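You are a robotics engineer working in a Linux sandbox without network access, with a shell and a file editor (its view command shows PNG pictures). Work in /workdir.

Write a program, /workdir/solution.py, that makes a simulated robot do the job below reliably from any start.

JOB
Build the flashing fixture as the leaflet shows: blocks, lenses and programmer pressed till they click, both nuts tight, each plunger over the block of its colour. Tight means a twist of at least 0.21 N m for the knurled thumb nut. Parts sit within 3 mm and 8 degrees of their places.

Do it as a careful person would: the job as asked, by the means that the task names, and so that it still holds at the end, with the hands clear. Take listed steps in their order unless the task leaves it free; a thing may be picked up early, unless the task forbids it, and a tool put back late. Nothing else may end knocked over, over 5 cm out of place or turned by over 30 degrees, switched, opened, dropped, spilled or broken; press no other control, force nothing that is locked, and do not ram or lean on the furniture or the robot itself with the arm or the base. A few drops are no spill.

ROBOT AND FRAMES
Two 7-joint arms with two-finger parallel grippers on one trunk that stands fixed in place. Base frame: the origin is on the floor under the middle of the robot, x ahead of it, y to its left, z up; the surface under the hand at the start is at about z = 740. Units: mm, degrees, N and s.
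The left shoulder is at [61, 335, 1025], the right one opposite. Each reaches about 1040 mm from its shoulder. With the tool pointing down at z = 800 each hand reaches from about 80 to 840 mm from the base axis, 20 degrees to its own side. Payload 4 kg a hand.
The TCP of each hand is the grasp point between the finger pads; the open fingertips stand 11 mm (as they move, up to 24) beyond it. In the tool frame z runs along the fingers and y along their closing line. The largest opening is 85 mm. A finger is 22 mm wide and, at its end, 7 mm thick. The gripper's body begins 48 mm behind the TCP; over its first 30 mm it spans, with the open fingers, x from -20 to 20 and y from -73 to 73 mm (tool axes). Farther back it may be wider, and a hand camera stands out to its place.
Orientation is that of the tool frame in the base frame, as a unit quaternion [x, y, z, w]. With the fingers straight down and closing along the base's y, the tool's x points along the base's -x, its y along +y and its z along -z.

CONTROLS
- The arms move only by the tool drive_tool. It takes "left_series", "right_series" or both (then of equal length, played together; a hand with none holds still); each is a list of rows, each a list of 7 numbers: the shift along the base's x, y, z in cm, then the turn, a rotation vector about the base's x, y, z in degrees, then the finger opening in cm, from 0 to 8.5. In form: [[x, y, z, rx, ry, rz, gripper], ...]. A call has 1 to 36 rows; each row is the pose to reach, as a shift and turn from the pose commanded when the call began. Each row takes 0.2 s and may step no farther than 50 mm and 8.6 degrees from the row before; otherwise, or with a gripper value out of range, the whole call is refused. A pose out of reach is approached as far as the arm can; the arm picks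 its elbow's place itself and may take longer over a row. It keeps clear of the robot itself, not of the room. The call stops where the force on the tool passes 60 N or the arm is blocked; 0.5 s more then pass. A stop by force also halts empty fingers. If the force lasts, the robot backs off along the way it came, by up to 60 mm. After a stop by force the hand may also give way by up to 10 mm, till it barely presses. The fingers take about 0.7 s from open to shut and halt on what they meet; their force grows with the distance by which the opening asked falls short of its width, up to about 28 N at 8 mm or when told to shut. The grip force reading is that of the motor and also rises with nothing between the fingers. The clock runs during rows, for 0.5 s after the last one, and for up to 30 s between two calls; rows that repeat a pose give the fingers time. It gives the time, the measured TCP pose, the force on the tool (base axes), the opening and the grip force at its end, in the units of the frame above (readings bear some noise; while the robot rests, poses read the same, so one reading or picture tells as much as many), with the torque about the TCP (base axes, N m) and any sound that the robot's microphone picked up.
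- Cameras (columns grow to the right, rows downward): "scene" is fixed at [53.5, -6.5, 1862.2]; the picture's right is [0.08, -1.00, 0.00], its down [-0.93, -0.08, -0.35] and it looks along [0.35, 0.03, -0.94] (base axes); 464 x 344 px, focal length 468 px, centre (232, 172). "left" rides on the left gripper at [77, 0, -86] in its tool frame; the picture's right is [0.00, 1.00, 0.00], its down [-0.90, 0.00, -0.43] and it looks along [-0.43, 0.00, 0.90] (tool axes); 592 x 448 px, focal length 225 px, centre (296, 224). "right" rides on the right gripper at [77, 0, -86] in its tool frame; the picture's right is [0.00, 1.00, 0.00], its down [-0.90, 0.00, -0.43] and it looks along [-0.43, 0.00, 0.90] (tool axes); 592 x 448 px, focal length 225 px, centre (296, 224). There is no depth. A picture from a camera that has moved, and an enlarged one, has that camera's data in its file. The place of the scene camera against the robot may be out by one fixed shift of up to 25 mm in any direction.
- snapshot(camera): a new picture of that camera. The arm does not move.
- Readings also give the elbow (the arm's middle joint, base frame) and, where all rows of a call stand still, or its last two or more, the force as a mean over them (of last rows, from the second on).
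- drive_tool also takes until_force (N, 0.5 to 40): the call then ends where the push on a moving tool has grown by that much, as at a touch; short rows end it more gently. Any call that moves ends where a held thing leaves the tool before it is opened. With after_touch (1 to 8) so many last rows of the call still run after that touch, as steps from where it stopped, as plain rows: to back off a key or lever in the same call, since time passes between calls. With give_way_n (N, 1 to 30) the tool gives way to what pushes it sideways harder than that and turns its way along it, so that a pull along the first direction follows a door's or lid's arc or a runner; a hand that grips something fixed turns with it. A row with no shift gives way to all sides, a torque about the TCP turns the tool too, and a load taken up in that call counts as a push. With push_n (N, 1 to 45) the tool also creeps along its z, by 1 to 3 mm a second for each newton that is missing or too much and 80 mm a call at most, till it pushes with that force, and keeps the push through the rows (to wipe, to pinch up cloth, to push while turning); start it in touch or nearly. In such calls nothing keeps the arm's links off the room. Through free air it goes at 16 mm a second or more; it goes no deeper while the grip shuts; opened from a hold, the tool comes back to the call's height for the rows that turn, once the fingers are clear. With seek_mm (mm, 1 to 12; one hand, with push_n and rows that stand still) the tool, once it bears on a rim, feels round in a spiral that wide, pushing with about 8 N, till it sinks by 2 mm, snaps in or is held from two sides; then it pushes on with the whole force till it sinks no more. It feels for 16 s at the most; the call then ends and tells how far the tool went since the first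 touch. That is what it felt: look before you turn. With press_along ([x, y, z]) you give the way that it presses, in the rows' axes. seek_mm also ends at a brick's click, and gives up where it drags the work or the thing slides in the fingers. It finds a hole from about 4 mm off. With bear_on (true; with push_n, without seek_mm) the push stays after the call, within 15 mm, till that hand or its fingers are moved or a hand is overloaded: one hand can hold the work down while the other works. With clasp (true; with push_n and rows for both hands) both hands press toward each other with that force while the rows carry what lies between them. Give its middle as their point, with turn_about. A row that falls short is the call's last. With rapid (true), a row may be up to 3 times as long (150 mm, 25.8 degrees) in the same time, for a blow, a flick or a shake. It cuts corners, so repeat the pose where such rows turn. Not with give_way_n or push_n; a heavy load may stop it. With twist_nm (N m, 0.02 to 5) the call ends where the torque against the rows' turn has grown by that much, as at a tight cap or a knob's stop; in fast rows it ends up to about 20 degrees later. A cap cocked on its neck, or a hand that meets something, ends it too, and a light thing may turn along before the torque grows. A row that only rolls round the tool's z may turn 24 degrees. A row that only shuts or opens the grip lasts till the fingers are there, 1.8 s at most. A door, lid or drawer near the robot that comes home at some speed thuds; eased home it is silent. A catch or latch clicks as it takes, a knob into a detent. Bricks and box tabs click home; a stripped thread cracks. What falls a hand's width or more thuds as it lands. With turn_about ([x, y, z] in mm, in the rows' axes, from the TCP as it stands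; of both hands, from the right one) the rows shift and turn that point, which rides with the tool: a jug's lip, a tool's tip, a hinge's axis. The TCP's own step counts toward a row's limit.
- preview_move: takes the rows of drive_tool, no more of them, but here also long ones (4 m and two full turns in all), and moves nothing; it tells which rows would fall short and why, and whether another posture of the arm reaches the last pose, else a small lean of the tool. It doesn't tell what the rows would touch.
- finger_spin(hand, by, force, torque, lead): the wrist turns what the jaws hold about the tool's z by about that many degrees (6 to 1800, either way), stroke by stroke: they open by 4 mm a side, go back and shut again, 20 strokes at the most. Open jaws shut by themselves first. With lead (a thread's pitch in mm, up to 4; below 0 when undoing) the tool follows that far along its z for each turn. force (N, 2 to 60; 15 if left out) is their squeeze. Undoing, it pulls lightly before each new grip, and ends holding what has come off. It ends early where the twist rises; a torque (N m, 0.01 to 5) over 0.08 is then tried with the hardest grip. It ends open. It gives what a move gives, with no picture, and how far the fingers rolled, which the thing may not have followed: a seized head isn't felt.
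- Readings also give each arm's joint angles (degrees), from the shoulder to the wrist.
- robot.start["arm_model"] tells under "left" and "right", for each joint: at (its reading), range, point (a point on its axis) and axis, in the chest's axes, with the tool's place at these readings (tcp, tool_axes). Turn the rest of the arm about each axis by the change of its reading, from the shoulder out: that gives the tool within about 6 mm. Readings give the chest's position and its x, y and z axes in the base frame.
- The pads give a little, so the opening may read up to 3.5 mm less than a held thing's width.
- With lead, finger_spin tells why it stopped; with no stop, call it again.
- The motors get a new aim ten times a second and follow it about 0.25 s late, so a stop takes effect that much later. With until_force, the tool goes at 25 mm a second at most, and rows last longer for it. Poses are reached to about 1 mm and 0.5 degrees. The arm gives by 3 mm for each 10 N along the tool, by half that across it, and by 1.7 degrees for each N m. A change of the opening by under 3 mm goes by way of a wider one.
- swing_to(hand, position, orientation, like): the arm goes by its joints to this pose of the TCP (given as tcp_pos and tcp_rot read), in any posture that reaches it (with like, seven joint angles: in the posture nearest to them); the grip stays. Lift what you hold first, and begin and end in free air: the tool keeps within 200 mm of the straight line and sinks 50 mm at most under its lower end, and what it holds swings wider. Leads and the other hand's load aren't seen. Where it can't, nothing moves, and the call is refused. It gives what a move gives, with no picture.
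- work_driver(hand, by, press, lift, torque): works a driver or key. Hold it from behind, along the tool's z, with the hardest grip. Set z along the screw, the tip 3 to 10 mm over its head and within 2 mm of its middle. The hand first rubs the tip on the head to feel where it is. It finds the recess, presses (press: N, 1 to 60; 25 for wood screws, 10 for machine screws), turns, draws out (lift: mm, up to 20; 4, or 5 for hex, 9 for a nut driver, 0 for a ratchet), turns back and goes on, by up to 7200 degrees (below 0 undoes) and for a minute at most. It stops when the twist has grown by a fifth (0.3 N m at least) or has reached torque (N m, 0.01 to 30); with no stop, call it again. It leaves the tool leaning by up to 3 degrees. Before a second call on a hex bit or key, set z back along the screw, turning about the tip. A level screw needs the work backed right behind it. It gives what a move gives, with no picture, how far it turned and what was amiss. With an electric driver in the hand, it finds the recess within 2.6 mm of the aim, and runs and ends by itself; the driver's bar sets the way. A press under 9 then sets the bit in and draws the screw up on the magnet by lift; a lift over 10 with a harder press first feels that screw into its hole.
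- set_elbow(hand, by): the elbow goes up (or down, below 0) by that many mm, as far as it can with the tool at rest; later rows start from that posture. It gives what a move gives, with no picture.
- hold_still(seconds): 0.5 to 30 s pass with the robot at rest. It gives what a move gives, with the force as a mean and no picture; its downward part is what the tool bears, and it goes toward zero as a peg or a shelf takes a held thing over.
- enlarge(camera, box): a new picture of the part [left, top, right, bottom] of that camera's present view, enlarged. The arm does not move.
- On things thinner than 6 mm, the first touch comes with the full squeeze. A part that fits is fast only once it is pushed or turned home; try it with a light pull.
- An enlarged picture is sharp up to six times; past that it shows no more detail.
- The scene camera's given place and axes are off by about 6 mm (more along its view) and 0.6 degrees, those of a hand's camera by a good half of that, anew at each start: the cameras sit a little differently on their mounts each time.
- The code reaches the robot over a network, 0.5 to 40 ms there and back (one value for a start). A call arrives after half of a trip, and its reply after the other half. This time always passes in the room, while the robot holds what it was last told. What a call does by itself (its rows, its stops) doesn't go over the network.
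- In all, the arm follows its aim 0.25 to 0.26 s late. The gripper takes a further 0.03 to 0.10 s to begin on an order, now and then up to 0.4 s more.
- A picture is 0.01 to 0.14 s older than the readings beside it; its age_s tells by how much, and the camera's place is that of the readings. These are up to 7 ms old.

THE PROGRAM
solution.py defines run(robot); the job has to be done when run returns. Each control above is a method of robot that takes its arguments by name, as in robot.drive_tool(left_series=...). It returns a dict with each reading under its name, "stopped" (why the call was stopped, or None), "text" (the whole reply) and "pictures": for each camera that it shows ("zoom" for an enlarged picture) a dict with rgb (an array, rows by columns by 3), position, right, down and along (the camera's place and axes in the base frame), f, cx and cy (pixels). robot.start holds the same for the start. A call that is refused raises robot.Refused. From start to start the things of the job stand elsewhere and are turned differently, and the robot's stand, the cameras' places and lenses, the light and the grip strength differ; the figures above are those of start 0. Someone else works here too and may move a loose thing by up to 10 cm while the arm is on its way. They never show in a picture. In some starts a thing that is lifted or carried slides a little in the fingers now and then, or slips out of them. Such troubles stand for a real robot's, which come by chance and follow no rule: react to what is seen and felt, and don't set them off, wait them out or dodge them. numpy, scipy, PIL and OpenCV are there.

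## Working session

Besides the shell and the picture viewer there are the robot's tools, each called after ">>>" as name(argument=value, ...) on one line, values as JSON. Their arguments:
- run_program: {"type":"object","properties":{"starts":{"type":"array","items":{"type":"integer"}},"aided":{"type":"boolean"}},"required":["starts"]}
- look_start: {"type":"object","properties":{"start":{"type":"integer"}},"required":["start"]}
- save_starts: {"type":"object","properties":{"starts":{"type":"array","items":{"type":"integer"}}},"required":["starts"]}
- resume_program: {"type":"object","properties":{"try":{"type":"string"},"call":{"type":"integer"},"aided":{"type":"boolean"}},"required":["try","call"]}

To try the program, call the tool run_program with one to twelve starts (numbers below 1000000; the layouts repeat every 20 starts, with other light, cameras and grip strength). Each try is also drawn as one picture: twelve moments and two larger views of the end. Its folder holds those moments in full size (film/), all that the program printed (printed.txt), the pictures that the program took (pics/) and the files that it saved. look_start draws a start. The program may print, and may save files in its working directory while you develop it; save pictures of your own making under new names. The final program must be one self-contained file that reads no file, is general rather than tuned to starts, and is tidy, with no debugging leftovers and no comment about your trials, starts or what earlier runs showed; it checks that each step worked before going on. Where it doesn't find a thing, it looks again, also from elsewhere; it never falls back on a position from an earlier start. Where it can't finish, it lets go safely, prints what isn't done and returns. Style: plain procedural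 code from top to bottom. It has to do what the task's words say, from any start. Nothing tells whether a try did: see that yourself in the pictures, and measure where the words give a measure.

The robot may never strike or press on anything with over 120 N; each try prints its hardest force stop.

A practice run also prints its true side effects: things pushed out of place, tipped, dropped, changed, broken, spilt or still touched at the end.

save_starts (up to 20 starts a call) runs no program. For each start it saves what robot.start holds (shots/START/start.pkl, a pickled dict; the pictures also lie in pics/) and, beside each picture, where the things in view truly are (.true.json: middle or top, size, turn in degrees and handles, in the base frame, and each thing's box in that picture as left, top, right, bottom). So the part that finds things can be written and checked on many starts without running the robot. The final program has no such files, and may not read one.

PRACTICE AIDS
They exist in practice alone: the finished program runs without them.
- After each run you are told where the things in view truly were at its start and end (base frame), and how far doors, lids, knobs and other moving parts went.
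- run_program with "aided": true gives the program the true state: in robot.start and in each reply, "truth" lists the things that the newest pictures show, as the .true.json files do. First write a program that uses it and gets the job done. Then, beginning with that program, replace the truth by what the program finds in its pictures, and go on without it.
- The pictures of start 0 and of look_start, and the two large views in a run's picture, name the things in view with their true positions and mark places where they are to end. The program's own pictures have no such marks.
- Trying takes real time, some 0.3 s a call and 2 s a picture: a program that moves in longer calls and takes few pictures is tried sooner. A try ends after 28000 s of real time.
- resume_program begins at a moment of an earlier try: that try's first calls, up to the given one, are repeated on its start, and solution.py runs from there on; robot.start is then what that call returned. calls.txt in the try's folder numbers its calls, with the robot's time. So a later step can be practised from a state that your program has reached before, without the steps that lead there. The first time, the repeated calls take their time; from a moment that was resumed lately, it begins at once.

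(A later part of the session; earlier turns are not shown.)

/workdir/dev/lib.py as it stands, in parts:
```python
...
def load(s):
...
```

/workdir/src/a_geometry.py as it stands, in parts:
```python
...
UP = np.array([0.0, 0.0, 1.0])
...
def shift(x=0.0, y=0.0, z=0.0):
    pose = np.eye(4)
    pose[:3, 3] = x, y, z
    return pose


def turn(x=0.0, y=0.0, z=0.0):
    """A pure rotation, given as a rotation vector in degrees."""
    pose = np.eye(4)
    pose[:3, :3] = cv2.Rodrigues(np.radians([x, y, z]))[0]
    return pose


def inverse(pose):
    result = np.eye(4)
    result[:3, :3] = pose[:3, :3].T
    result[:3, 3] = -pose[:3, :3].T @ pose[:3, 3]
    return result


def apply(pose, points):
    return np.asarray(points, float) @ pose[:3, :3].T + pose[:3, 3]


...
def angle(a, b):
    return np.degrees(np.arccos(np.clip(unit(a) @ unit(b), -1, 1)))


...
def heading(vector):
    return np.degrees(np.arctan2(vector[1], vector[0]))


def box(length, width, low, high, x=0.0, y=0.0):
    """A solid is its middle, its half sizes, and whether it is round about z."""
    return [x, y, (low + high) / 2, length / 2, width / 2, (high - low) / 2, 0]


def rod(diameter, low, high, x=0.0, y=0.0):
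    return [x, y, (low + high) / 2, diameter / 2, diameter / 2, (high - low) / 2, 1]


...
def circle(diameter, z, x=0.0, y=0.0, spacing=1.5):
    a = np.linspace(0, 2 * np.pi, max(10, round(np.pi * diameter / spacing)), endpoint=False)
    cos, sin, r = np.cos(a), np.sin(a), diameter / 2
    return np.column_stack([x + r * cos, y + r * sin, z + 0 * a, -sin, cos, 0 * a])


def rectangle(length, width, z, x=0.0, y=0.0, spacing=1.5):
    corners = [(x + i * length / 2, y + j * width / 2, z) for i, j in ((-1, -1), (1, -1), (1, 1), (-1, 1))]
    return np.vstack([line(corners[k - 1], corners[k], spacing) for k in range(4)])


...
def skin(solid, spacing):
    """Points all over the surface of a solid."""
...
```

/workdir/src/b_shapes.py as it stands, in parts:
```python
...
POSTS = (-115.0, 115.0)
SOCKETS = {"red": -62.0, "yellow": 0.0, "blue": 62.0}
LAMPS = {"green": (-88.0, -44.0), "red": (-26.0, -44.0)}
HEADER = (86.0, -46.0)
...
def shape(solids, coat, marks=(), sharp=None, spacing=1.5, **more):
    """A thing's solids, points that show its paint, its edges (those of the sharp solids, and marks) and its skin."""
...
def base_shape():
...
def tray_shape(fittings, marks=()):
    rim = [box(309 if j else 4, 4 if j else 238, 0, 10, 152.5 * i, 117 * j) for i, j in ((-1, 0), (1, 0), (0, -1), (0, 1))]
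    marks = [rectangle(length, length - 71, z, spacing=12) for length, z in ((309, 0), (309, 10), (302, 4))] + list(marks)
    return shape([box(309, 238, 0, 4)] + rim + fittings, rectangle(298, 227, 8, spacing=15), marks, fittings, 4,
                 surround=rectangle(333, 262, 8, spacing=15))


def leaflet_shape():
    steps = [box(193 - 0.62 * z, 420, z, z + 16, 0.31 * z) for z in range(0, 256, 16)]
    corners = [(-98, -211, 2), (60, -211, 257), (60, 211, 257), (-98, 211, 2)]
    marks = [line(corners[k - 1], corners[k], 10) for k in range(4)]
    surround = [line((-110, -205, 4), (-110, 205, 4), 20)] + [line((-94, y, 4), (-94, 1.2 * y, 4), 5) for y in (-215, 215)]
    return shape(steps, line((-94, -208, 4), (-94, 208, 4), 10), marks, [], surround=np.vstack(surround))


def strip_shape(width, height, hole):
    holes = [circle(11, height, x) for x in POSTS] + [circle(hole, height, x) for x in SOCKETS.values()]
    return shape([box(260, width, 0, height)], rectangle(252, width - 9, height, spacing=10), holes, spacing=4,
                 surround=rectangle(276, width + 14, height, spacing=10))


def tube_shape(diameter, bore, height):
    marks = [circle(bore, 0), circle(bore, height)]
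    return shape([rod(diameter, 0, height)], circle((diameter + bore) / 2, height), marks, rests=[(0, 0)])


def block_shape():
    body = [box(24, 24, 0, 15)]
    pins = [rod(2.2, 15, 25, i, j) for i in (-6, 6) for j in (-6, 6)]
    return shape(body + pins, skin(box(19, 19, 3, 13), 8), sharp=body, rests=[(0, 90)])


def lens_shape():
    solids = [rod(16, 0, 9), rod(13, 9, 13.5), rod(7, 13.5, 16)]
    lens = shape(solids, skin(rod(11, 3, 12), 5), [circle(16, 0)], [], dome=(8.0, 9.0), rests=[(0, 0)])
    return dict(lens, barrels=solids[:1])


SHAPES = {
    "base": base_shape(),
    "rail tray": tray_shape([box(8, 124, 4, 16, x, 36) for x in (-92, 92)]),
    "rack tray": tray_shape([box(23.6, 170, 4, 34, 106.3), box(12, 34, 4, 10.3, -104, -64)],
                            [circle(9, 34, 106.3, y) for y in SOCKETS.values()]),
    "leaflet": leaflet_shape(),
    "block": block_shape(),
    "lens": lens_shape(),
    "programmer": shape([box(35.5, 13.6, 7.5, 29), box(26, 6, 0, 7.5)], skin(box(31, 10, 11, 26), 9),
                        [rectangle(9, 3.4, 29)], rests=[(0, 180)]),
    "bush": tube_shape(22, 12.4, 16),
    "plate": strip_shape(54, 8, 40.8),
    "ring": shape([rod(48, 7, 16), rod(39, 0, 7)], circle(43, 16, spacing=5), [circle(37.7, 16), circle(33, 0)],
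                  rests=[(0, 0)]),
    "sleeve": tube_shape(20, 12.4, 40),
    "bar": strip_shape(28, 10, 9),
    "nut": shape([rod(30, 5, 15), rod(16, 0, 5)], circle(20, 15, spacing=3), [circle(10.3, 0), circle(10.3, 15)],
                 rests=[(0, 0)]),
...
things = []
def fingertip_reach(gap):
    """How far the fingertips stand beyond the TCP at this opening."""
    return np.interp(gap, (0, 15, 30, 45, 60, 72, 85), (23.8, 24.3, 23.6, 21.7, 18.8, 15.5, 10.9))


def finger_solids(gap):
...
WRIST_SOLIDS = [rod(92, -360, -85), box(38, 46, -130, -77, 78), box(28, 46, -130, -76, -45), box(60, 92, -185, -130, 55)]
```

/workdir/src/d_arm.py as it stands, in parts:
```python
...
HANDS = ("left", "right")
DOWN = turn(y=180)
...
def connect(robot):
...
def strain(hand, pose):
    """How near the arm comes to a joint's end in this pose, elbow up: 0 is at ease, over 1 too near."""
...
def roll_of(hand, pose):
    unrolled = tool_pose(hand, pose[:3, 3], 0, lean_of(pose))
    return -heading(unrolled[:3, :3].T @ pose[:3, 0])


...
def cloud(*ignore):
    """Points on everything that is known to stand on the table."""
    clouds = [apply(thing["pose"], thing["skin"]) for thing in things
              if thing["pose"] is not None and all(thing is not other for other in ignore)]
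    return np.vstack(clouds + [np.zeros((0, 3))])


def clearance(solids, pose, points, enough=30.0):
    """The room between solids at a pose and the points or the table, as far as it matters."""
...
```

```bash
cd /workdir; cat src/d_arm.py; cat dev/hooks.py dev/lib.py; head -c 1500 dev/known.py; tail -30 dev/known.py | cut -c1-200
```

```text
# ---------------------------------------------------------------- the arms

HANDS = ("left", "right")
DOWN = turn(y=180)
MOUNT = shift(76.5, 0, -85.8) @ turn(y=-25.5) @ turn(z=90)
UPPER_ARM, FOREARM, WRIST = 421.0, 314.5, 309.5

robot_state = {}


def call(control, **arguments):
    reply = getattr(robot_state["robot"], control)(**arguments)
    if "left_tcp_pos" in reply:
        robot_state["reading"] = reply
    return reply


def reading(hand, name):
    return np.array(robot_state["reading"][f"{hand}_{name}"], float)


def measured(hand):
    pose = shift(*reading(hand, "tcp_pos"))
    pose[:3, :3] = Rotation.from_quat(reading(hand, "tcp_rot")).as_matrix()
    return pose


def connect(robot):
    robot_state.update(robot=robot, reading=robot.start)
    things[:] = [dict(SHAPES[kind], kind=kind, paint=paint, pose=None, fitted=False) for kind, paint in KIT]
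    for hand in HANDS:
        shoulder = np.add(robot.start["chest position"], robot.start["arm_model"][hand]["point"][0])
        shoulder[2] = robot.start["chest position"][2] + robot.start["arm_model"][hand]["point"][1][2]
        robot_state[hand] = dict(aim=measured(hand), samples=1, gap=85.0, mount=MOUNT, calibrated=False,
                                 shoulder=shoulder, held=None, grip=None)


def aim(hand):
    """The pose that the hand was last told to take."""
    return robot_state[hand]["aim"]


def forget_aim(hand):
    robot_state[hand].update(aim=measured(hand), samples=1)


def rows_for(hand, poses, gap):
    steps = [between(aim(hand), pose) for pose in poses]
    return {f"{hand}_series": [[*map(float, step[:3] / 10), *map(float, step[3:]), float(gap) / 10] for step in steps]}


def drive(hand, poses, gap=None, **options):
    """Plays the poses as rows, in as many calls as it takes; ends early where a call is stopped."""
    arm = robot_state[hand]
    arm["gap"] = arm["gap"] if gap is None else float(np.clip(gap, 0, 85))
    poses = list(poses)
    while True:
        count = 1
        while count < min(36, len(poses)) and np.linalg.norm(between(arm["aim"], poses[count])[3:]) < 165:
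            count += 1
        reply = call("drive_tool", **rows_for(hand, poses[:count], arm["gap"]), **options)
        error = between(poses[count - 1], measured(hand))
        if reply["stopped"] or "push_n" in options or np.abs(error).max() > 5:
            forget_aim(hand)
            return reply
        if np.linalg.norm(reading(hand, "force")) > 3:
            arm["aim"] = poses[count - 1]
        else:
            arm["samples"] = min(arm["samples"] + 1, 6)
            arm["aim"] = nudged(poses[count - 1], error / arm["samples"])
        poses = poses[count:]
        if not poses:
            return reply


def straight(start, end, step=40.0):
    whole = between(start, end)
    count = int(np.ceil(max(np.linalg.norm(whole[:3]) / step, np.linalg.norm(whole[3:]) / 7.5, 0.5)))
    return [nudged(start, whole * k / count) for k in range(1, count + 1)]


def move(hand, goal, step=40.0, gap=None, **options):
    return drive(hand, straight(aim(hand), goal, step), gap, **options)


def set_gap(hand, gap):
    return drive(hand, [aim(hand)] * 2, gap)


def arrived(hand, goal):
    return np.abs(between(goal, measured(hand))).max() < 4


def strain(hand, pose):
    """How near the arm comes to a joint's end in this pose, elbow up: 0 is at ease, over 1 too near."""
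    x_axis, y_axis, z_axis = pose[:3, :3].T
    span = pose[:3, 3] - WRIST * z_axis - robot_state[hand]["shoulder"]
    length = np.linalg.norm(span)
    if not 255 < length < 733 or span[0] < 60:
        return 9.0
    elbow_axis = unit([-span[1], span[0], 0])
    along = (UPPER_ARM ** 2 - FOREARM ** 2 + length ** 2) / (2 * length)
    elbow = (along * span + np.sqrt(UPPER_ARM ** 2 - along ** 2) * np.cross(span, elbow_axis)) / length
    forearm = (span - elbow) / FOREARM
    wrist_axis = np.cross(forearm, z_axis)
    wrist_axis = unit(wrist_axis * np.sign(wrist_axis @ elbow_axis + 1e-9) + 0.03 * elbow_axis)
    roll = np.degrees(np.arctan2(wrist_axis @ x_axis, -wrist_axis @ y_axis))
    return max(0.0, (length - 620) / 108, (340 - length) / 75, (angle(forearm, z_axis) - 85) / 28,
               (abs(roll) - 100) / 62, (angle(wrist_axis, elbow_axis) - 45) / 33)


def bearing(hand, point):
    return heading(point - robot_state[hand]["shoulder"])


def lean_of(pose):
    """The rotation vector that takes a tool pointing down to this one's slant."""
    return unit(np.cross(-UP, pose[:3, 2])) * angle(-UP, pose[:3, 2])


def tool_pose(hand, point, roll=0.0, lean=(0.0, 0.0, 0.0)):
    """The tool at a point; with no roll, its camera is on the side away from the shoulder."""
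    slant = turn(*lean)
    wrist = point + WRIST * slant[:3, 2]
    return shift(*point) @ slant @ turn(z=bearing(hand, wrist) + roll + 180) @ DOWN


def roll_of(hand, pose):
    unrolled = tool_pose(hand, pose[:3, 3], 0, lean_of(pose))
    return -heading(unrolled[:3, :3].T @ pose[:3, 0])


def glide(hand, start, end):
    """Poses along a straight line, turning the way that keeps the wrist off its stop."""
    ends = [np.array([*pose[:3, 3], roll_of(hand, pose), *lean_of(pose)]) for pose in (start, end)]
    count = len(straight(start, end))
    while True:
        blends = np.linspace(ends[0], ends[1], count + 1)
        poses = [tool_pose(hand, b[:3], b[3], b[4:]) for b in blends]
        sharpest = max(np.linalg.norm(between(a, b)[3:]) for a, b in zip(poses, poses[1:]))
        if sharpest < 8:
            return poses[1:]
        count = max(count + 1, int(count * min(sharpest / 7.5, 3)))


def at_height(pose, z):
    return shift(z=z - pose[2, 3]) @ pose


def cloud(*ignore):
    """Points on everything that is known to stand on the table."""
    clouds = [apply(thing["pose"], thing["skin"]) for thing in things
              if thing["pose"] is not None and all(thing is not other for other in ignore)]
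    return np.vstack(clouds + [np.zeros((0, 3))])


def clearance(solids, pose, points, enough=30.0):
    """The room between solids at a pose and the points or the table, as far as it matters."""
    solids = np.array(solids)
    slant = pose[2, :3]
    sideways = np.where(solids[:, 6], solids[:, 3] * np.hypot(*slant[:2]), solids[:, 3:5] @ np.abs(slant[:2]))
    room = min(enough, (pose[2, 3] + solids[:, :3] @ slant - sideways - solids[:, 5] * abs(slant[2])).min() - TABLE)
    local = apply(inverse(pose), points)
    low, high = solids[:, :3] - solids[:, 3:6] - enough, solids[:, :3] + solids[:, 3:6] + enough
    local = local[((local > low.min(0)) & (local < high.max(0))).all(1)]
    for solid, a, b in zip(solids, low, high):
        near = local[((local > a) & (local < b)).all(1)]
        if len(near):
            room = min(room, distance_to([solid], near).min())
    return room


def hand_room(hand, pose, points, gap=None, enough=30.0):
    """The room round a hand and what it holds."""
    arm = robot_state[hand]
    gap = reading(hand, "finger_gap") if gap is None else gap
    room = clearance(finger_solids(float(gap)) + WRIST_SOLIDS, pose, points, enough)
    if arm["held"]:
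        room = min(room, clearance(arm["held"]["solids"], pose @ arm["grip"], points, enough))
    return room


def reachable(hand, poses):
    """Asks the robot whether the hand can pass through the poses."""
    poses = poses[::-1][::max(1, -(-len(poses) // 36))][::-1]
    try:
        return "short" not in call("preview_move", **rows_for(hand, poses, robot_state[hand]["gap"]))["text"]
    except robot_state["robot"].Refused:
        return True


def route(hand, goal, floor=0.0):
    """The lowest free way to the goal: up, across and down. None if there is none."""
    start = aim(hand)
    points = cloud(robot_state[hand]["held"])
    lowest = max(start[2, 3], goal[2, 3], floor)
    allowed = max(1.0, strain(hand, start), strain(hand, goal)) + 0.12
    needed = min(20.0, hand_room(hand, start, points) - 1, hand_room(hand, goal, points) - 1)
    heights = [lowest] + [z for z in TABLE + np.array([100, 140, 185, 230, 290, 350]) if z > lowest + 15]
    ways = [[at_height(start, z), at_height(goal, z)] for z in heights]
    for z in heights:
        middle = (start[:3, 3] + goal[:3, 3]) / 2
        for x in (400, 300):
            hub = tool_pose(hand, np.array([x, middle[1], z]), (roll_of(hand, start) + roll_of(hand, goal)) / 3)
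            ways.append([at_height(start, z), hub, at_height(goal, z)])
            ways.append([at_height(start, max(z - 80, start[2, 3])), hub, at_height(goal, max(z - 80, goal[2, 3]))])
    for corners in ways:
        poses, last = [], start
        for corner in corners + [goal]:
            if np.abs(between(last, corner)).max() > 0.01:
                poses += poses[-1:] + glide(hand, last, corner)
                last = corner
        if all(strain(hand, p) < allowed for p in poses) and all(hand_room(hand, p, points) > needed for p in poses):
            return poses or [goal]
    return None


def raise_elbow(hand):
    """Brings the elbow back up where it has swung aside."""
    shoulder = robot_state[hand]["shoulder"]
    span = unit(aim(hand)[:3, 3] - WRIST * aim(hand)[:3, 2] - shoulder)
    elbow = reading(hand, "elbow") - shoulder
    if angle(elbow - span * (elbow @ span), UP - span * span[2]) > 30:
        call("set_elbow", hand=hand, by=200)
        forget_aim(hand)


def park_pose(hand):
    shoulder = robot_state[hand]["shoulder"]
    return tool_pose(hand, shoulder + (230, 330 * np.sign(shoulder[1]), 30))


def travel(hand, goal, floor=0.0, gap=None):
    """Takes a hand to the goal through free air, the other hand out of its way. True if it got there."""
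    other = HANDS[hand == "left"]
    if apart(aim(other), park_pose(other)) > 30:
        drive(other, route(other, park_pose(other)) or straight(aim(other), aim(other)))
    for _ in range(3):
        poses = route(hand, goal, floor)
        if poses is None:
            return False
        if drive(hand, poses, gap)["stopped"]:
            return False
        if arrived(hand, goal):
            raise_elbow(hand)
            return True
        call("set_elbow", hand=hand, by=200)
        forget_aim(hand)
    return False


# ---------------------------------------------------------------- taking pictures

def bare_picture(hand, tool):
    return dict(hand=hand, tool=tool, eye=tool @ robot_state[hand]["mount"], f=224.7, centre=np.array([295.5, 223.5]))


def take_picture(hand, points, margin=0.0):
    """A picture from the hand's camera, enlarged to show these points and a margin in mm round them."""
    tool = measured(hand)
    view = bare_picture(hand, tool)
    full = np.array(robot_state["robot"].start["pictures"][hand]["rgb"].shape[1::-1], float)
    view.update(f=robot_state["robot"].start["pictures"][hand]["f"], centre=full / 2)
    pixels = np.clip(project(view, np.atleast_2d(points)), 0, full)
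    pad = margin * scale_at(view, np.atleast_2d(points).mean(0))
    size = full * np.clip(((np.ptp(pixels, axis=0) + 2 * pad) / full).max(), 1 / 6, 0.99)
    corner = np.clip((pixels.min(0) + pixels.max(0) - size) / 2, 0, full - size)
    zoom = call("enlarge", camera=hand, box=[*map(float, corner), *map(float, corner + size)])["pictures"]["zoom"]
    axes = Rotation.from_matrix(np.array([zoom["right"], zoom["down"], zoom["along"]]).T).as_matrix()
    tool[:3, :3] = axes @ MOUNT[:3, :3].T
    picture = dict(hand=hand, tool=tool, f=zoom["f"], centre=np.array([zoom["cx"], zoom["cy"]]) - 0.5,
                   rgb=np.ascontiguousarray(zoom["rgb"], np.uint8), gap=float(reading(hand, "finger_gap")))
    return develop(picture)


def develop(picture):
    """Adds what the fitting needs: the camera's pose, a smoothed image and its grain."""
    image = cv2.GaussianBlur(picture["rgb"].astype(np.float32), (0, 0), 0.9)
    picture.update(eye=picture["tool"] @ robot_state[picture["hand"]]["mount"], image=image, copies={},
                   grain=2 * float(np.median(np.linalg.norm(image[:, 2:] - image[:, :-2], axis=2))))
    return picture


def settle():
    call("hold_still", seconds=0.5)


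def view_pose(hand, target, distance, roll, lean):
    """The tool's pose that puts its camera at a distance from the target, looking along the tool's z."""
    pose = tool_pose(hand, target, roll, lean)
    for _ in range(3):
        point = target - pose[:3, :3] @ (MOUNT[:3, 3] + (0, 0, distance))
        pose = tool_pose(hand, point, roll, lean)
    return pose


def viewpoints(hand, target, distance, rolls=range(-120, 121, 30), near=None):
    """Poses for a look down at the target, each with its cost, cheapest first."""
    outward = turn(z=bearing(hand, target))[:3, 1]
    near = aim(hand) if near is None else near
    views = []
    for slant in (0, 10, 20, 30, 42, -12, -25):
        for roll in rolls:
            pose = view_pose(hand, target, distance, roll, -slant * outward)
            effort = strain(hand, pose)
            if effort < 0.9:
                views.append((abs(slant) / 10 + effort + abs(roll - roll_of(hand, near)) / 150, pose))
    return sorted(views, key=lambda view: view[0])


def look_down(hand, target, distance, half_size, **choice):
    """A picture of the table round the target, from as nearly overhead as the hand can get."""
    points = cloud(robot_state[hand]["held"])
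    free = (pose for _, pose in viewpoints(hand, target, distance, **choice) if hand_room(hand, pose, points) > 22)
    for _, pose in zip(range(3), free):
        if travel(hand, pose):
            settle()
            corners = np.array([(i, j, 0) for i in (-1, 1) for j in (-1, 1)]) * (0.72 * half_size, half_size, 0)
            return take_picture(hand, target + corners @ pose[:3, :3].T)
    return None


import pickle as _pickle, time as _time
np.set_printoptions(precision=2, suppress=True, linewidth=200)
_LOG = open('log.txt', 'w'); _T0 = _time.time(); _N = [0, 0]
def log(*a): print(*a, file=_LOG, flush=True)
_call = call
def call(control, **kw):
    t = _time.time()
    try: r = _call(control, **kw)
    except Exception as e:
        log('  !', control, repr(e)[:300]); raise
    _N[0] += 1
    h = kw.get('hand') or kw.get('camera') or ('left' if 'left_series' in kw else 'right')
    if control in ('enlarge', 'snapshot', 'hold_still'): return r
    extra = [f'{k}: {v}' for k, v in r.items() if not k.startswith(('left_', 'right_', 'left j', 'right j', 'chest')) and k not in ('clock', 'stopped', 'text', 'pictures', 'truth', 'arm_model')]
    opts = {k: (len(v) if k.endswith('series') else v) for k, v in kw.items() if k != 'hand'}
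    if h + '_tcp_pos' in r:
        log(f"  #{_N[0]} {r['clock']} [{_time.time()-_T0:.0f}] {control[:5]} {opts} {r[h+'_tcp_pos']} F{r[h+'_force']} g{r[h+'_finger_gap']}/{r[h+'_grip_force']} j{[round(a) for a in r[h+'_joint angles']]}", *[e[:260] for e in extra])
    else: log(f'  #{_N[0]}', control, opts, r['text'][:300].replace('\n', ' | '))
    return r
_take = take_picture
def take_picture(hand, *a, **k):
    p = _take(hand, *a, **k); _N[1] += 1; p['id'] = _N[1]
    q = {k: p[k] for k in ('hand', 'tool', 'f', 'centre', 'rgb', 'gap', 'id')}
    q['mount'] = robot_state[hand]['mount']; q['call'] = _N[0]
    q['poses'] = [t['pose'] for t in things]; q['grey'] = robot_state[hand].get('grey')
    q['held'] = next((i for i, t in enumerate(things) if t is robot_state[hand]['held']), None); q['grip'] = robot_state[hand]['grip']
    with open('pics.pkl', 'ab') as f: _pickle.dump(q, f)
    log(f'  pic {_N[1]} (call {_N[0]})')
    return p
import glob, pickle, sys, time, json, os
exec(''.join(open(f).read() for f in sorted(glob.glob('/workdir/src/*.py'))))
np.set_printoptions(precision=2, suppress=True, linewidth=200)
def load_pics(d):
    out=[]
    with open(os.path.join(d,'pics.pkl'),'rb') as f:
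        while True:
            try: out.append(pickle.load(f))
            except EOFError: return out
def mont(ims,cols,out,size=None):
    ims=[np.clip(i,0,255).astype(np.uint8) for i in ims]
    ims=[cv2.cvtColor(i,cv2.COLOR_GRAY2RGB) if i.ndim==2 else i for i in ims]
    if size: ims=[cv2.resize(i,size,interpolation=cv2.INTER_AREA) for i in ims]
    h=max(i.shape[0] for i in ims); w=max(i.shape[1] for i in ims)
    rows=-(-len(ims)//cols); M=np.zeros((rows*h,cols*w,3),np.uint8)
    for k,i in enumerate(ims): M[k//cols*h:k//cols*h+i.shape[0],k%cols*w:k%cols*w+i.shape[1]]=i
    cv2.imwrite(out,M[...,::-1])
def overlay(picture,items,up=2,crop=None,colour=(255,0,255)):
    im=cv2.resize(picture['rgb'],None,fx=up,fy=up,interpolation=cv2.INTER_CUBIC)
    allp=[]
    for shape,pose in items:
        _,px,_,_=drawn(shape,pose,picture); allp.append(px)
        for u,v in (px+.5)*up-.5: 
            if 0<=round(v)<im.shape[0] and 0<=round(u)<im.shape[1]: im[round(v),round(u)]=colour
            if up>1 and 0<=round(v)<im.shape[0]-1 and 0<=round(u)<im.shape[1]-1: im[round(v):round(v)+2,round(u):round(u)+2]=colour
    if crop:
        px=np.vstack(allp)
        if len(px):
            c=((px.min(0)+px.max(0))/2*up).astype(int); 
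            im=cv2.getRectSubPix(im,(crop,crop),(float(c[0]),float(c[1])))
    return im
def load(s):
    d=(glob.glob(f'/workdir/runs/01[01]_start{s}'))[0]
    P=load_pics(d); T=pickle.load(open(d+'/truth.pkl','rb'))
    cal=pickle.load(open('/workdir/dev/cal.pkl','rb'))[s]
    for h in HANDS: robot_state[h]=dict(mount=MOUNT@cal[h][1],held=None)
    P=[develop(p) for p in P]
    things[:] = [dict(SHAPES[kind], kind=kind, paint=paint, pose=None, fitted=False) for kind, paint in KIT]
    for h in HANDS: robot_state[h]['grey']=table_grey([p for p in P if p['hand']==h and p['f']<450])
    return P,T,cal
def mosaic(pics,z=744,res=1.5,xr=(170,1050),yr=(-720,760)):
    X,Y=np.meshgrid(np.arange(xr[1],xr[0],-res),np.arange(yr[1],yr[0],-res),indexing='ij')
    pts=np.stack([X,Y,0*X+z],-1); best=np.full(X.shape,1e9); out=np.zeros(X.shape+(3,),np.float32)
    for p in pics:
        px=project(p,pts); ok=(px>2).all(-1)&(px[...,0]<589)&(px[...,1]<430)
        d=np.hypot(X-p['eye'][0,3],Y-p['eye'][1,3]); d[~ok]=1e9
        m=d<best; best[m]=d[m]; out[m]=sample(p['rgb'].astype(np.float32),px)[m]
    return out
def load_run(d):
    P=load_pics(d)
    things[:] = [dict(SHAPES[kind], kind=kind, paint=paint, pose=None, fitted=False) for kind, paint in KIT]
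    for p in P:
        robot_state[p['hand']]=dict(mount=p['mount'],grey=p['grey'],held=None); develop(p)
    return P
def subjects(d):
    P=load_run(d); out={}
    for l in open(d+'/log.txt'):
        if l.startswith('SUBJECT'): _,i,k=l.split(); out.setdefault(int(k),[]).append(P[int(i)-1])
    return out
def restore(p):
    for t,q in zip(things,p['poses']): t['pose']=q
KNOWN={0: {'poses': [[[0.00084, 1.0, 0.00028, 440.01496], [-1.0, 0.00084, -0.00062, 30.43097], [-0.00062, -0.00028, 1.0, 740.20176], [0.0, 0.0, 0.0, 1.0]], [[1.0, 0.00088, 5e-05, 405.15562], [-0.00088, 1.0, -4e-05, 323.98417], [-5e-05, 4e-05, 1.0, 739.89996], [0.0, 0.0, 0.0, 1.0]], [[1.0, -0.00112, 0.00051, 407.09915], [0.00112, 1.0, 1e-05, -264.82783], [-0.00051, -1e-05, 1.0, 739.76437], [0.0, 0.0, 0.0, 1.0]], [[0.99765, 0.06846, -4e-05, 734.50409], [-0.06846, 0.99765, -0.00011, 14.00377], [3e-05, 0.00011, 1.0, 740.00594], [0.0, 0.0, 0.0, 1.0]], [[-1.0, 0.00149, 0.00021, 404.8769], [-0.00149, -1.0, 8e-05, 387.31443], [0.00022, 8e-05, 1.0, 755.28291], [0.0, 0.0, 0.0, 1.0]], [[-1.0, 0.00174, 1e-05, 404.84756], [-0.00174, -1.0, -3e-05, 317.20579], [1e-05, -3e-05, 1.0, 755.92994], [0.0, 0.0, 0.0, 1.0]], [[-0.27511, -0.96141, -0.0001, 474.08576], [0.9614, -0.2751, 0.00524, -425.089], [-0.00507, 0.00134, 0.99999, 740.36495], [0.0, 0.0, 0.0, 1.0]], [[1.0, 1e-05, 0.00235, 227.3791], [-1e-05, 1.0, 0.0019, -37.37625], [-0.00235, -0.0019, 1.0, 739.79953], [0.0, 0.0, 0.0, 1.0]], [[1.0, 0.0, 0.002, 498.87598], [-0.0, 1.0, 1e-05, -126.93776], [-0.002, -1e-05, 1.0, 739.49743], [0.0, 0.0, 0.0, 1.0]], [[0.37077, -0.92857, 0.01672, 344.05732], [0.92866, 0.3709, 0.00526, -206.90032], [-0.01108, 0.01358, 0.99985, 744.46189], [0.0, 0.0, 0.0, 1.0]], [[0.99354, -0.11326, -0.00695, 644.46899], [0.11318, 0.99352, -0.00995, -237.42897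], [0.00803, 0.00909, 0.99993, 740.3723], [0.0, 0.0, 0.0, 1.0]], [[KNOWN={0: {'poses': [[[0.00084, 1.0, 0.00028, 440.01496], [-1.0, 0.00084, -0.00062, 30.43097], [-0.00062, -0.00028, 1.0, 740.20176], [0.0, 0.0, 0.0, 1.0]], [[1.0, 0.00088, 5e-05, 405.15562], [-0.00088
def recall(robot):
    T=robot.start['truth']
    k=[k for k in KNOWN.values() if k['key']==[T[0]['centre'][:2],T[3]['centre'][:2]]][0]
    for t,p in zip(things,k['poses']): t['pose']=None if p is None else np.array(p)
    for h in HANDS: robot_state[h].update(mount=np.array(k[h]['mount']),grey=np.float32(k[h]['grey']))
```

```bash
cd /workdir; cat dev/e1.py dev/e2.py dev/e4.py dev/t_survey.py dev/t_close.py; ls dev runs | head -80; ls start0/pics
```

```text
exec(open('/workdir/dev/lib.py').read())
from multiprocessing import Pool
cv2.setNumThreads(1)
def one(s):
    P,T,cal=load(s); S=[p for p in P if p['f']<450]; t0=time.time(); msg=''
    for t in [things[i] for i in (0,4,5,2,1,3)]:
        sc,pose=find_large(t,S); t['pose']=pose
        msg+=f" {t['kind'][:4]} {sc:.2f} {pose[0,3]:.0f},{pose[1,3]:.0f},{heading(pose[:,0]):.0f}|"
    print(s,msg,round(time.time()-t0),flush=True)
    return [t['pose'] for t in things[:6]]
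with Pool(2) as p: out=p.map(one,range(20),1)
pickle.dump(out,open('dev/large.pkl','wb'))
exec(open('/workdir/dev/lib.py').read())
out={}; D=[]
out=pickle.load(open("dev/cal.pkl","rb"))
for s in (12,):
    P,T,cal=load(s); t0=time.time()
    for h in HANDS: robot_state[h]['mount']=MOUNT
    P=[develop(p) for p in P]; S=[p for p in P if p['f']<450]
    base=things[0]; sc,base['pose']=find_large(base,S); guess=shift(*T[0]['centre'][:2],TABLE)@turn(z=T[0]['yaw'])
    msg=f"{s} {sc:.2f} {between(guess,base['pose'])[[0,1,5]]}"; out[s]={}
    for h in HANDS:
        pics=[p for p in P if p['hand']==h and p['f']>450]
        calibrate(h,base,pics); out[s][h]=(base['pose'],inverse(MOUNT)@robot_state[h]['mount'])
        msg+=f" | {between(guess,base['pose'])[[0,1,5]]} {rating(base,base['pose'],pics):.2f}"
        D.append(between(MOUNT,robot_state[h]['mount']))
    print(msg,round(time.time()-t0),flush=True)
print(np.mean(D,0),np.std(D,0))
pickle.dump(out,open('dev/cal.pkl','wb'))
exec(open('/workdir/dev/lib.py').read())
from multiprocessing import Pool
cv2.setNumThreads(1)
L=pickle.load(open('dev/large.pkl','rb'))
CENTRE=dict(plunger=-12,block=12.5,ring=8,nut=7.5,bush=8,sleeve=20,programmer=15)
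def one(s):
    P,T,cal=load(s); S=[p for p in P if p['f']<450]; t0=time.time(); SEEN.clear()
    for t,p in zip(things,L[s]): t['pose']=p
    find_small(things[6:],S)
    msg=f"{s} {time.time()-t0:.0f}s"
    for t in things[6:]:
        if t['pose'] is None: msg+=f" MISSING {t['paint']} {t['kind']}"; continue
        c=[x for x in T if t['kind'] in x['name'].replace('nest ring','ring') and (t['paint'] not in SOCKETS or t['paint'] in x['name'])]
        e=min([(apply(t['pose'],(0,0,CENTRE.get(t['kind'],0)))-x['centre'] for x in c)][0],key=np.linalg.norm) if c else np.zeros(3)
        if np.linalg.norm(e)>2.2 or t['score']<.6: msg+=f" {t['paint']} {t['kind']} {t['score']:.2f} {e.round(1)}"
    false=[(round(sc,2),k[0],p[:2,3].round()) for sc,k,p in SEEN if sc>.35 and all(t['pose'] is None or np.linalg.norm(middle_of(t)-middle_of(t,p))>8 or t['kind']!=k[0] for t in things[6:])]
    print(msg,'FALSE',sorted(false,key=lambda f:-f[0])[:2],flush=True)
    return [t['pose'] for t in things]
with Pool(2) as p: out=p.map(one,[int(a) for a in sys.argv[1:]] or range(20),1)
if len(out)==20: pickle.dump(out,open('dev/all.pkl','wb'))
def run(robot):
    connect(robot)
    _pickle.dump(robot.start['truth'],open('truth.pkl','wb'))
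    _pickle.dump(robot.start,open('start.pkl','wb'))
    b=[t for t in robot.start['truth'] if 'base' in t['name']][0]
    for hand in HANDS:
        drive(hand,straight(aim(hand),at_height(aim(hand),1090)))
    for hand,s in (('left',1),('right',-1)):
        for x,y in ((360,450),(360,150),(620,150),(620,450),(860,450),(860,150)):
            p=look_down(hand,np.array([x,s*y,TABLE]),440,250,rolls=[-bearing(hand,np.array([x,s*y,0]))+k for k in (0,)])
            log('view',x,y,p is not None)
        B=np.array([*b['centre'][:2],TABLE+DECK])
        out=turn(z=bearing(hand,B))
        for roll,lean in ((-60,(-25,-10,0)),(0,(0,0,0)),(60,(25,-10,0)),(0,(0,-30,0))):
            pose=view_pose(hand,B,270,roll,out[:3,:3]@lean)
            log('cal',roll,lean,strain(hand,pose))
            if strain(hand,pose)<1 and travel(hand,pose):
                settle(); take_picture(hand,B,100)
def run(robot):
    connect(robot); recall(robot)
    for hand in HANDS:
        drive(hand,straight(aim(hand),at_height(aim(hand),1060)))
    done={}
    order=sorted([t for t in things[4:] if t['pose'] is not None],key=lambda t:-middle_of(t)[1])
    for t in order:
        if done.get(t['kind'],0)>=(2 if t['kind']=='plunger' else 1): continue
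        done[t['kind']]=done.get(t['kind'],0)+1
        c=middle_of(t); hand='left' if c[1]>50 else 'right'; pts=cloud(); n=0
        out=turn(z=bearing(hand,c))
        for roll,lean in ((0,(0,0,0)),(-70,(-40,0,0)),(70,(40,0,0)),(0,(0,-45,0)),(0,(0,35,0)),(70,(-40,0,0))):
            pose=view_pose(hand,c,175,roll,out[:3,:3]@lean)
            if n<4 and strain(hand,pose)<.95 and hand_room(hand,pose,pts)>15 and travel(hand,pose):
                settle(); p=take_picture(hand,c,min(t['radius'],80)+6); n+=1; log('SUBJECT',p['id'],things.index(t) if 0 else [i for i,x in enumerate(things) if x is t][0])
    base=things[0]
    for local in ((*LAMPS['red'],30),(*HEADER,28),(0,0,28),(115,0,105)):
        c=apply(base['pose'],local); hand='right'; pts=cloud(); out=turn(z=bearing(hand,c)); n=0
        for roll,lean in ((0,(0,-45,0)),(-70,(-45,0,0)),(70,(45,0,0))):
            pose=view_pose(hand,c,175,roll,out[:3,:3]@lean)
            if n<2 and strain(hand,pose)<.95 and hand_room(hand,pose,pts)>15 and travel(hand,pose):
                settle(); p=take_picture(hand,c,22); n+=1; log('SUBJECT',p['id'],0)
dev:
all.pkl
cal.pkl
cal0.py
cal1.py
cal2.py
dims.py
e1.py
e2.py
e3.py
e4.py
e5.py
hooks.py
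known.py
large.pkl
lib.py
m1.py
meas.py
refine.py
t_close.py
t_survey.py
x0.py

runs:
002_start0
003_start0
004_start0
005_start0
006_start0
006_start3
007_start0
008_start0
009_start7
010_start0
010_start1
010_start10
010_start2
010_start3
010_start4
010_start5
010_start6
010_start8
010_start9
011_start11
011_start12
011_start13
011_start14
011_start15
011_start16
011_start17
011_start18
011_start19
011_start7
012_start16
012_start3
000_left.json
000_left.png
000_right.json
000_right.png
000_scene.json
000_scene.png
```

View /workdir/start0/pics/000_scene.png

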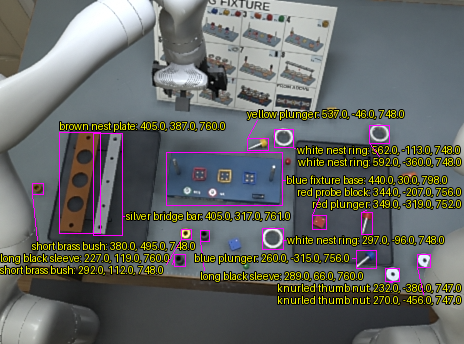

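```bash
cd /workdir; python3 - <<'EOF'
import re
s=open('src/b_shapes.py').read()
a=s.index('def strip_shape'); b=s.index('KIT = [')
new='''def strip_shape(width, height, hole):
    holes = [circle(10.85, height, x) for x in POSTS] + [circle(hole, height, x) for x in SOCKETS.values()]
    return shape([box(259.8, width, 0, height)], rectangle(252, width - 9, height, spacing=10), holes, spacing=4,
                 surround=rectangle(276, width + 14, height, spacing=10), period=180, band=(0, height), sides={0: width})


def tube_shape(diameter, height):
    marks = [circle(12.5, 0), circle(12.5, height)]
    return shape([rod(diameter, 0, height)], circle((diameter + 12.5) / 2, height), marks,
                 period=0, band=(0, height), sides={0: diameter}, rests=[(0, 0)])


def block_shape():
    body = [box(24, 24, 0.6, 15.3)]
    pins = [rod(2.2, 15, 25, i, j) for i in (-6, 6) for j in (-6, 6)]
    return shape(body + pins, skin(box(19, 19, 3, 13), 8), sharp=body,
                 period=90, band=(1, 15), sides={0: 24}, rests=[(0, 90)])


def lens_shape():
    solids = [rod(15.9, 0, 8.3), rod(13, 8.3, 12.8), rod(7, 12.8, 15.5)]
    lens = shape(solids, skin(rod(11, 3, 12), 5), [circle(15.9, 0)], [], dome=(7.95, 8.25),
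                 period=0, band=(0, 8.5), sides={0: 16}, rests=[(0, 0)])
    return dict(lens, barrels=solids[:1])


def programmer_shape():
    solids = [box(35.1, 13.6, 8.1, 28.9), box(26, 6, 0, 8.1)]
    return shape(solids, skin(box(31, 10, 11, 26), 9), [rectangle(9, 3.4, 30)],
                 period=180, band=(9, 29), sides={0: 14, 90: 36}, rests=[(0, 180)])


def ring_shape():
    return shape([rod(48.1, 6.7, 15.7), rod(39.5, 0, 6.7)], circle(43, 15.7, spacing=5), [circle(37.7, 15.7), circle(33, 0)],
                 period=0, band=(7, 16), sides={0: 48}, rests=[(0, 0)])


def nut_shape():
    return shape([rod(30, 4.9, 14.9), rod(16, 0, 4.9)], circle(20, 15, spacing=3), [circle(10.3, 0), circle(10.3, 14.9)],
                 period=0, band=(5, 15), sides={0: 30}, rests=[(0, 0)])


def plunger_shape():
    head, shaft = rod(22, 0, 12), rod(8, -35, 0)
    plunger = shape([head, shaft, rod(18, 12, 14), rod(5.1, -38, -35)], skin(rod(16, 3, 10), 6),
                    [circle(18, 14), circle(5.15, -38)], [head],
                    period=0, band=(0, 12), sides={0: 22}, rests=[(79, 360), (102, 360)])
    return dict(plunger, barrels=[head, shaft])


SHAPES = {
    "base": base_shape(),
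    "rail tray": tray_shape([box(8, 124, 4, 16, x, 36) for x in (-92, 92)]),
    "rack tray": tray_shape([box(23.6, 170, 4, 34, 106.3), box(12, 34, 4, 10.3, -104, -64)],
                            [circle(9, 34, 106.3, y) for y in SOCKETS.values()]),
    "leaflet": leaflet_shape(),
    "block": block_shape(),
    "lens": lens_shape(),
    "programmer": programmer_shape(),
    "bush": tube_shape(22, 16),
    "plate": strip_shape(53.8, 8, 40.8),
    "ring": ring_shape(),
    "sleeve": tube_shape(19.9, 40),
    "bar": strip_shape(28.2, 10, 8.7),
    "nut": nut_shape(),
    "plunger": plunger_shape(),
}

'''
open('src/b_shapes.py','w').write(s[:a]+new+s[b:])
EOF
cat > src/e_planning.py <<'EOF'


# ---------------------------------------------------------------- planning how to take and set a part

HOVER = 70.0


def twins(thing, pose):
    """The poses in which a thing is just as it is in this one."""
    if not thing["period"]:
        pose = pose @ turn(z=heading(pose[2, :2]))
    return [pose @ turn(z=yaw) for yaw in range(0, 360, thing["period"] or 15)]


def grips(thing):
    """Ways to hold a thing, best first: a cost, the thing's pose in the tool's frame, and its width there."""
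    low, high = thing["band"]
    band = np.outer(np.linspace(low, high, 41), UP)
    ways = []
    for rank, (yaw, width) in enumerate(thing["sides"].items()):
        tip = fingertip_reach(width)
        for pitch in (0, *(sign * slant for slant in (12, 24, 35, 45, 55, 70, 90) for sign in (-1, 1))):
            for height in np.arange(high + 2, max(low + 1, high - 14), -1.5):
                grip = inverse(shift(z=height) @ turn(z=yaw) @ DOWN @ turn(y=pitch) @ shift(z=6 - tip))
                touching = apply(grip, band)
                contact = (high - low) * ((np.abs(touching[:, 0]) < 11) & (touching[:, 2] < tip)).mean()
                if contact > 4.5:
                    ways.append((rank + abs(pitch) / 25 + 12 / contact + (high - height) / 100, grip, width))
    return sorted(ways, key=lambda way: way[0])


def effort_of(hand, pose, rise):
    """The cost of working in this pose and above it; infinite where the arm cannot."""
    lean = angle(pose[:3, 2], -UP)
    if lean > 62:
        return np.inf
    effort = max(strain(hand, pose), strain(hand, shift(z=rise) @ pose))
    return np.inf if effort > 0.97 else 2 * effort ** 3 + (lean / 50) ** 2 + abs(roll_of(hand, pose)) / 300


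def squeeze_of(pose, width, gap, points):
    """The cost of the lack of room for the hand in this pose, with the fingers shut on a width and opened."""
    fingers = finger_solids(width) + finger_solids(gap)[1:]
    if clearance(fingers, pose, points, 2) < 0.9 or clearance(WRIST_SOLIDS, pose, points, 8) < 7:
        return np.inf
    return max(0.0, 5 / clearance(fingers, shift(z=4.5) @ pose, points, 5) - 1)


def best_stance(hand, poses, grip, width, points, rise, choices):
    """The cheapest way to have the hand at a thing in one of these poses.

    Each choice is a cost, a height above the pose and an opening. Gives the cost, the thing's
    pose, the height and the opening.
    """
    best = (np.inf, None, 0.0, 0.0)
    tools = [(pose, pose @ inverse(grip)) for pose in poses]
    for effort, pose, tool in sorted(((effort_of(hand, tool, rise), pose, tool) for pose, tool in tools), key=lambda t: t[0]):
        for cost, height, gap in choices:
            if effort + cost < best[0]:
                total = effort + cost + squeeze_of(shift(z=height) @ tool, width, gap, points)
                best = (total, pose, height, gap) if total < best[0] else best
    return best


def nearby(points, pose):
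    return points[np.linalg.norm(points[:, :2] - pose[:2, 3], axis=1) < 340]


def plan_move(thing, start, seat, hands=HANDS, limit=9.0):
    """The best way for one hand to take a thing from its start to a seat, or None."""
    points = cloud(thing)
    at_start, at_seat = nearby(points, start), nearby(points, seat["pose"])
    starts, ends = twins(thing, start), twins(thing, seat["pose"])
    plan = None
    for cost, grip, width in grips(thing):
        if cost >= limit:
            break
        if abs(grip[2, 2] + 1) > 1e-3 and seat["way"] == "screw":
            continue
        openings = [(price, 0.0, width + extra) for price, extra in ((0, 16), (0.4, 10), (1.2, 6))]
        releases = [(height / 12, height, width + 7) for height in np.arange(0, seat["slide"] + 1, 3.0)]
        for hand in hands:
            put, end, height, _ = best_stance(hand, ends, grip, width, at_seat, seat["depth"] + 15, releases)
            if cost + put < limit:
                take, begin, _, gap = best_stance(hand, starts, grip, width, at_start, HOVER, openings)
                if cost + put + take < limit:
                    limit = cost + put + take
                    plan = dict(cost=limit, hand=hand, grip=grip, width=width, gap=gap, start=begin, end=end, release=height)
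    return plan
EOF
cat > dev/p1.py <<'EOF'
exec(open('/workdir/dev/lib.py').read())
from multiprocessing import Pool
cv2.setNumThreads(1)
A=pickle.load(open('dev/all.pkl','rb'))
class R: pass
def one(s):
    d=(glob.glob(f'/workdir/runs/01[01]_start{s}'))[0]
    r=R(); r.start=pickle.load(open(d+'/start.pkl','rb')); connect(r)
    for t,p in zip(things,A[s]): t['pose']=p
    msg=f'{s}'; t0=time.time(); B=things[0]['pose']
    S=[('block',c,(x,0,24),6,0,'click') for c,x in SOCKETS.items()]+[('programmer',None,(*HEADER,22),8,0,'click')]+[('lens',c,(*l,27),10,0,'click') for c,l in LAMPS.items()]
    S+=[('bush',None,(x,0,24),92,21,'slide') for x in POSTS]+[('plate',None,(0,0,40),76,0,'slide')]+[('ring',None,(x,0,41.3),7,0,'slide') for x in SOCKETS.values()]
    S+=[('sleeve',None,(x,0,48),68,9,'slide') for x in POSTS]+[('bar',None,(0,0,88),28,0,'slide')]+[('nut',None,(x,0,98),18,0,'screw') for x in POSTS]+[('plunger',c,(x,0,98),38,15,'slide') for c,x in SOCKETS.items()]
    for kind,c,loc,depth,sl,way in S:
        seat=dict(pose=B@shift(*loc),depth=depth,slide=sl,way=way)
        t=[t for t in things if t['kind']==kind and c in (None,t['paint']) and not t['fitted']][0]
        if t['pose'] is None: msg+=f' {kind[:3]}?'
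        else:
            p=plan_move(t,t['pose'],seat)
            if p is None: msg+=f" {kind[:3].upper()}-NONE{t['pose'][:2,3].round()}"
            else: msg+=f" {kind[:3]}{p['cost']:.1f}{p['hand'][0]}{np.degrees(np.arctan2(-p['grip'][0,2],-p['grip'][2,2])):.0f}"+(f"^{p['release']:.0f}" if p['release'] else '')
        t['pose']=seat['pose']; t['fitted']=True
    print(msg,round(time.time()-t0),flush=True)
with Pool(2) as p: p.map(one,[int(a) for a in sys.argv[1:]] or range(20),1)
EOF
export OMP_NUM_THREADS=1 OPENBLAS_NUM_THREADS=1; timeout 550 python3 dev/p1.py 1 3 5 6
```

```text
3 blo1.9r0 blo2.1l0 blo2.6r0 pro1.1l0 len3.2r0 len2.6r0 bus2.4l0^15 bus2.4r0^15 pla1.7l0 rin1.7l0 rin1.7r0 rin1.8r0 sle0.8l0 sle0.8l0 bar1.4l0 nut1.5r0 nut1.5r0 PLU-NONE[ 657. -204.] plu5.9l55^6 plu5.6l-55^3 65
1 blo2.2l0 blo2.0r0 blo4.9r12 pro1.4r0 len2.3r0 len3.1l0 bus2.4l0^15 bus2.4l0^15 pla1.8l0 rin2.2r0 rin1.8l0 rin1.7r0 sle0.8l0 sle0.8l0 bar1.5l0 nut1.3l0 nut1.3r0 PLU-NONE[604.  13.] plu5.0r45^6 PLU-NONE[309. -71.] 69
6 blo2.2l0 blo2.0l0 blo2.1l0 pro1.1l0 LEN-NONE[ 727. -118.] len2.5l0 bus2.4l0^15 bus2.4l0^15 pla1.9l0 rin1.9l0 rin2.2l0 rin1.9r0 sle0.8l0 sle0.9l0 bar1.6l0 NUT-NONE[ 776. -136.] nut1.7r0 PLU-NONE[488. -12.] plu4.6r-35^3 plu5.2r-55^3 53
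5 blo2.1l0 blo1.9l0 blo2.0r0 pro4.2l-24 len2.5r0 len2.0r0 bus2.7l0^12 bus2.5l0^12 pla1.8l0 rin1.8l0 rin1.7r0 rin1.7r0 sle1.6l12 sle0.8r0 bar1.5l0 nut1.3l0 nut1.3r0 plu5.7r-55 plu4.7r-45^6 PLU-NONE[ 278. -241.] 61
```

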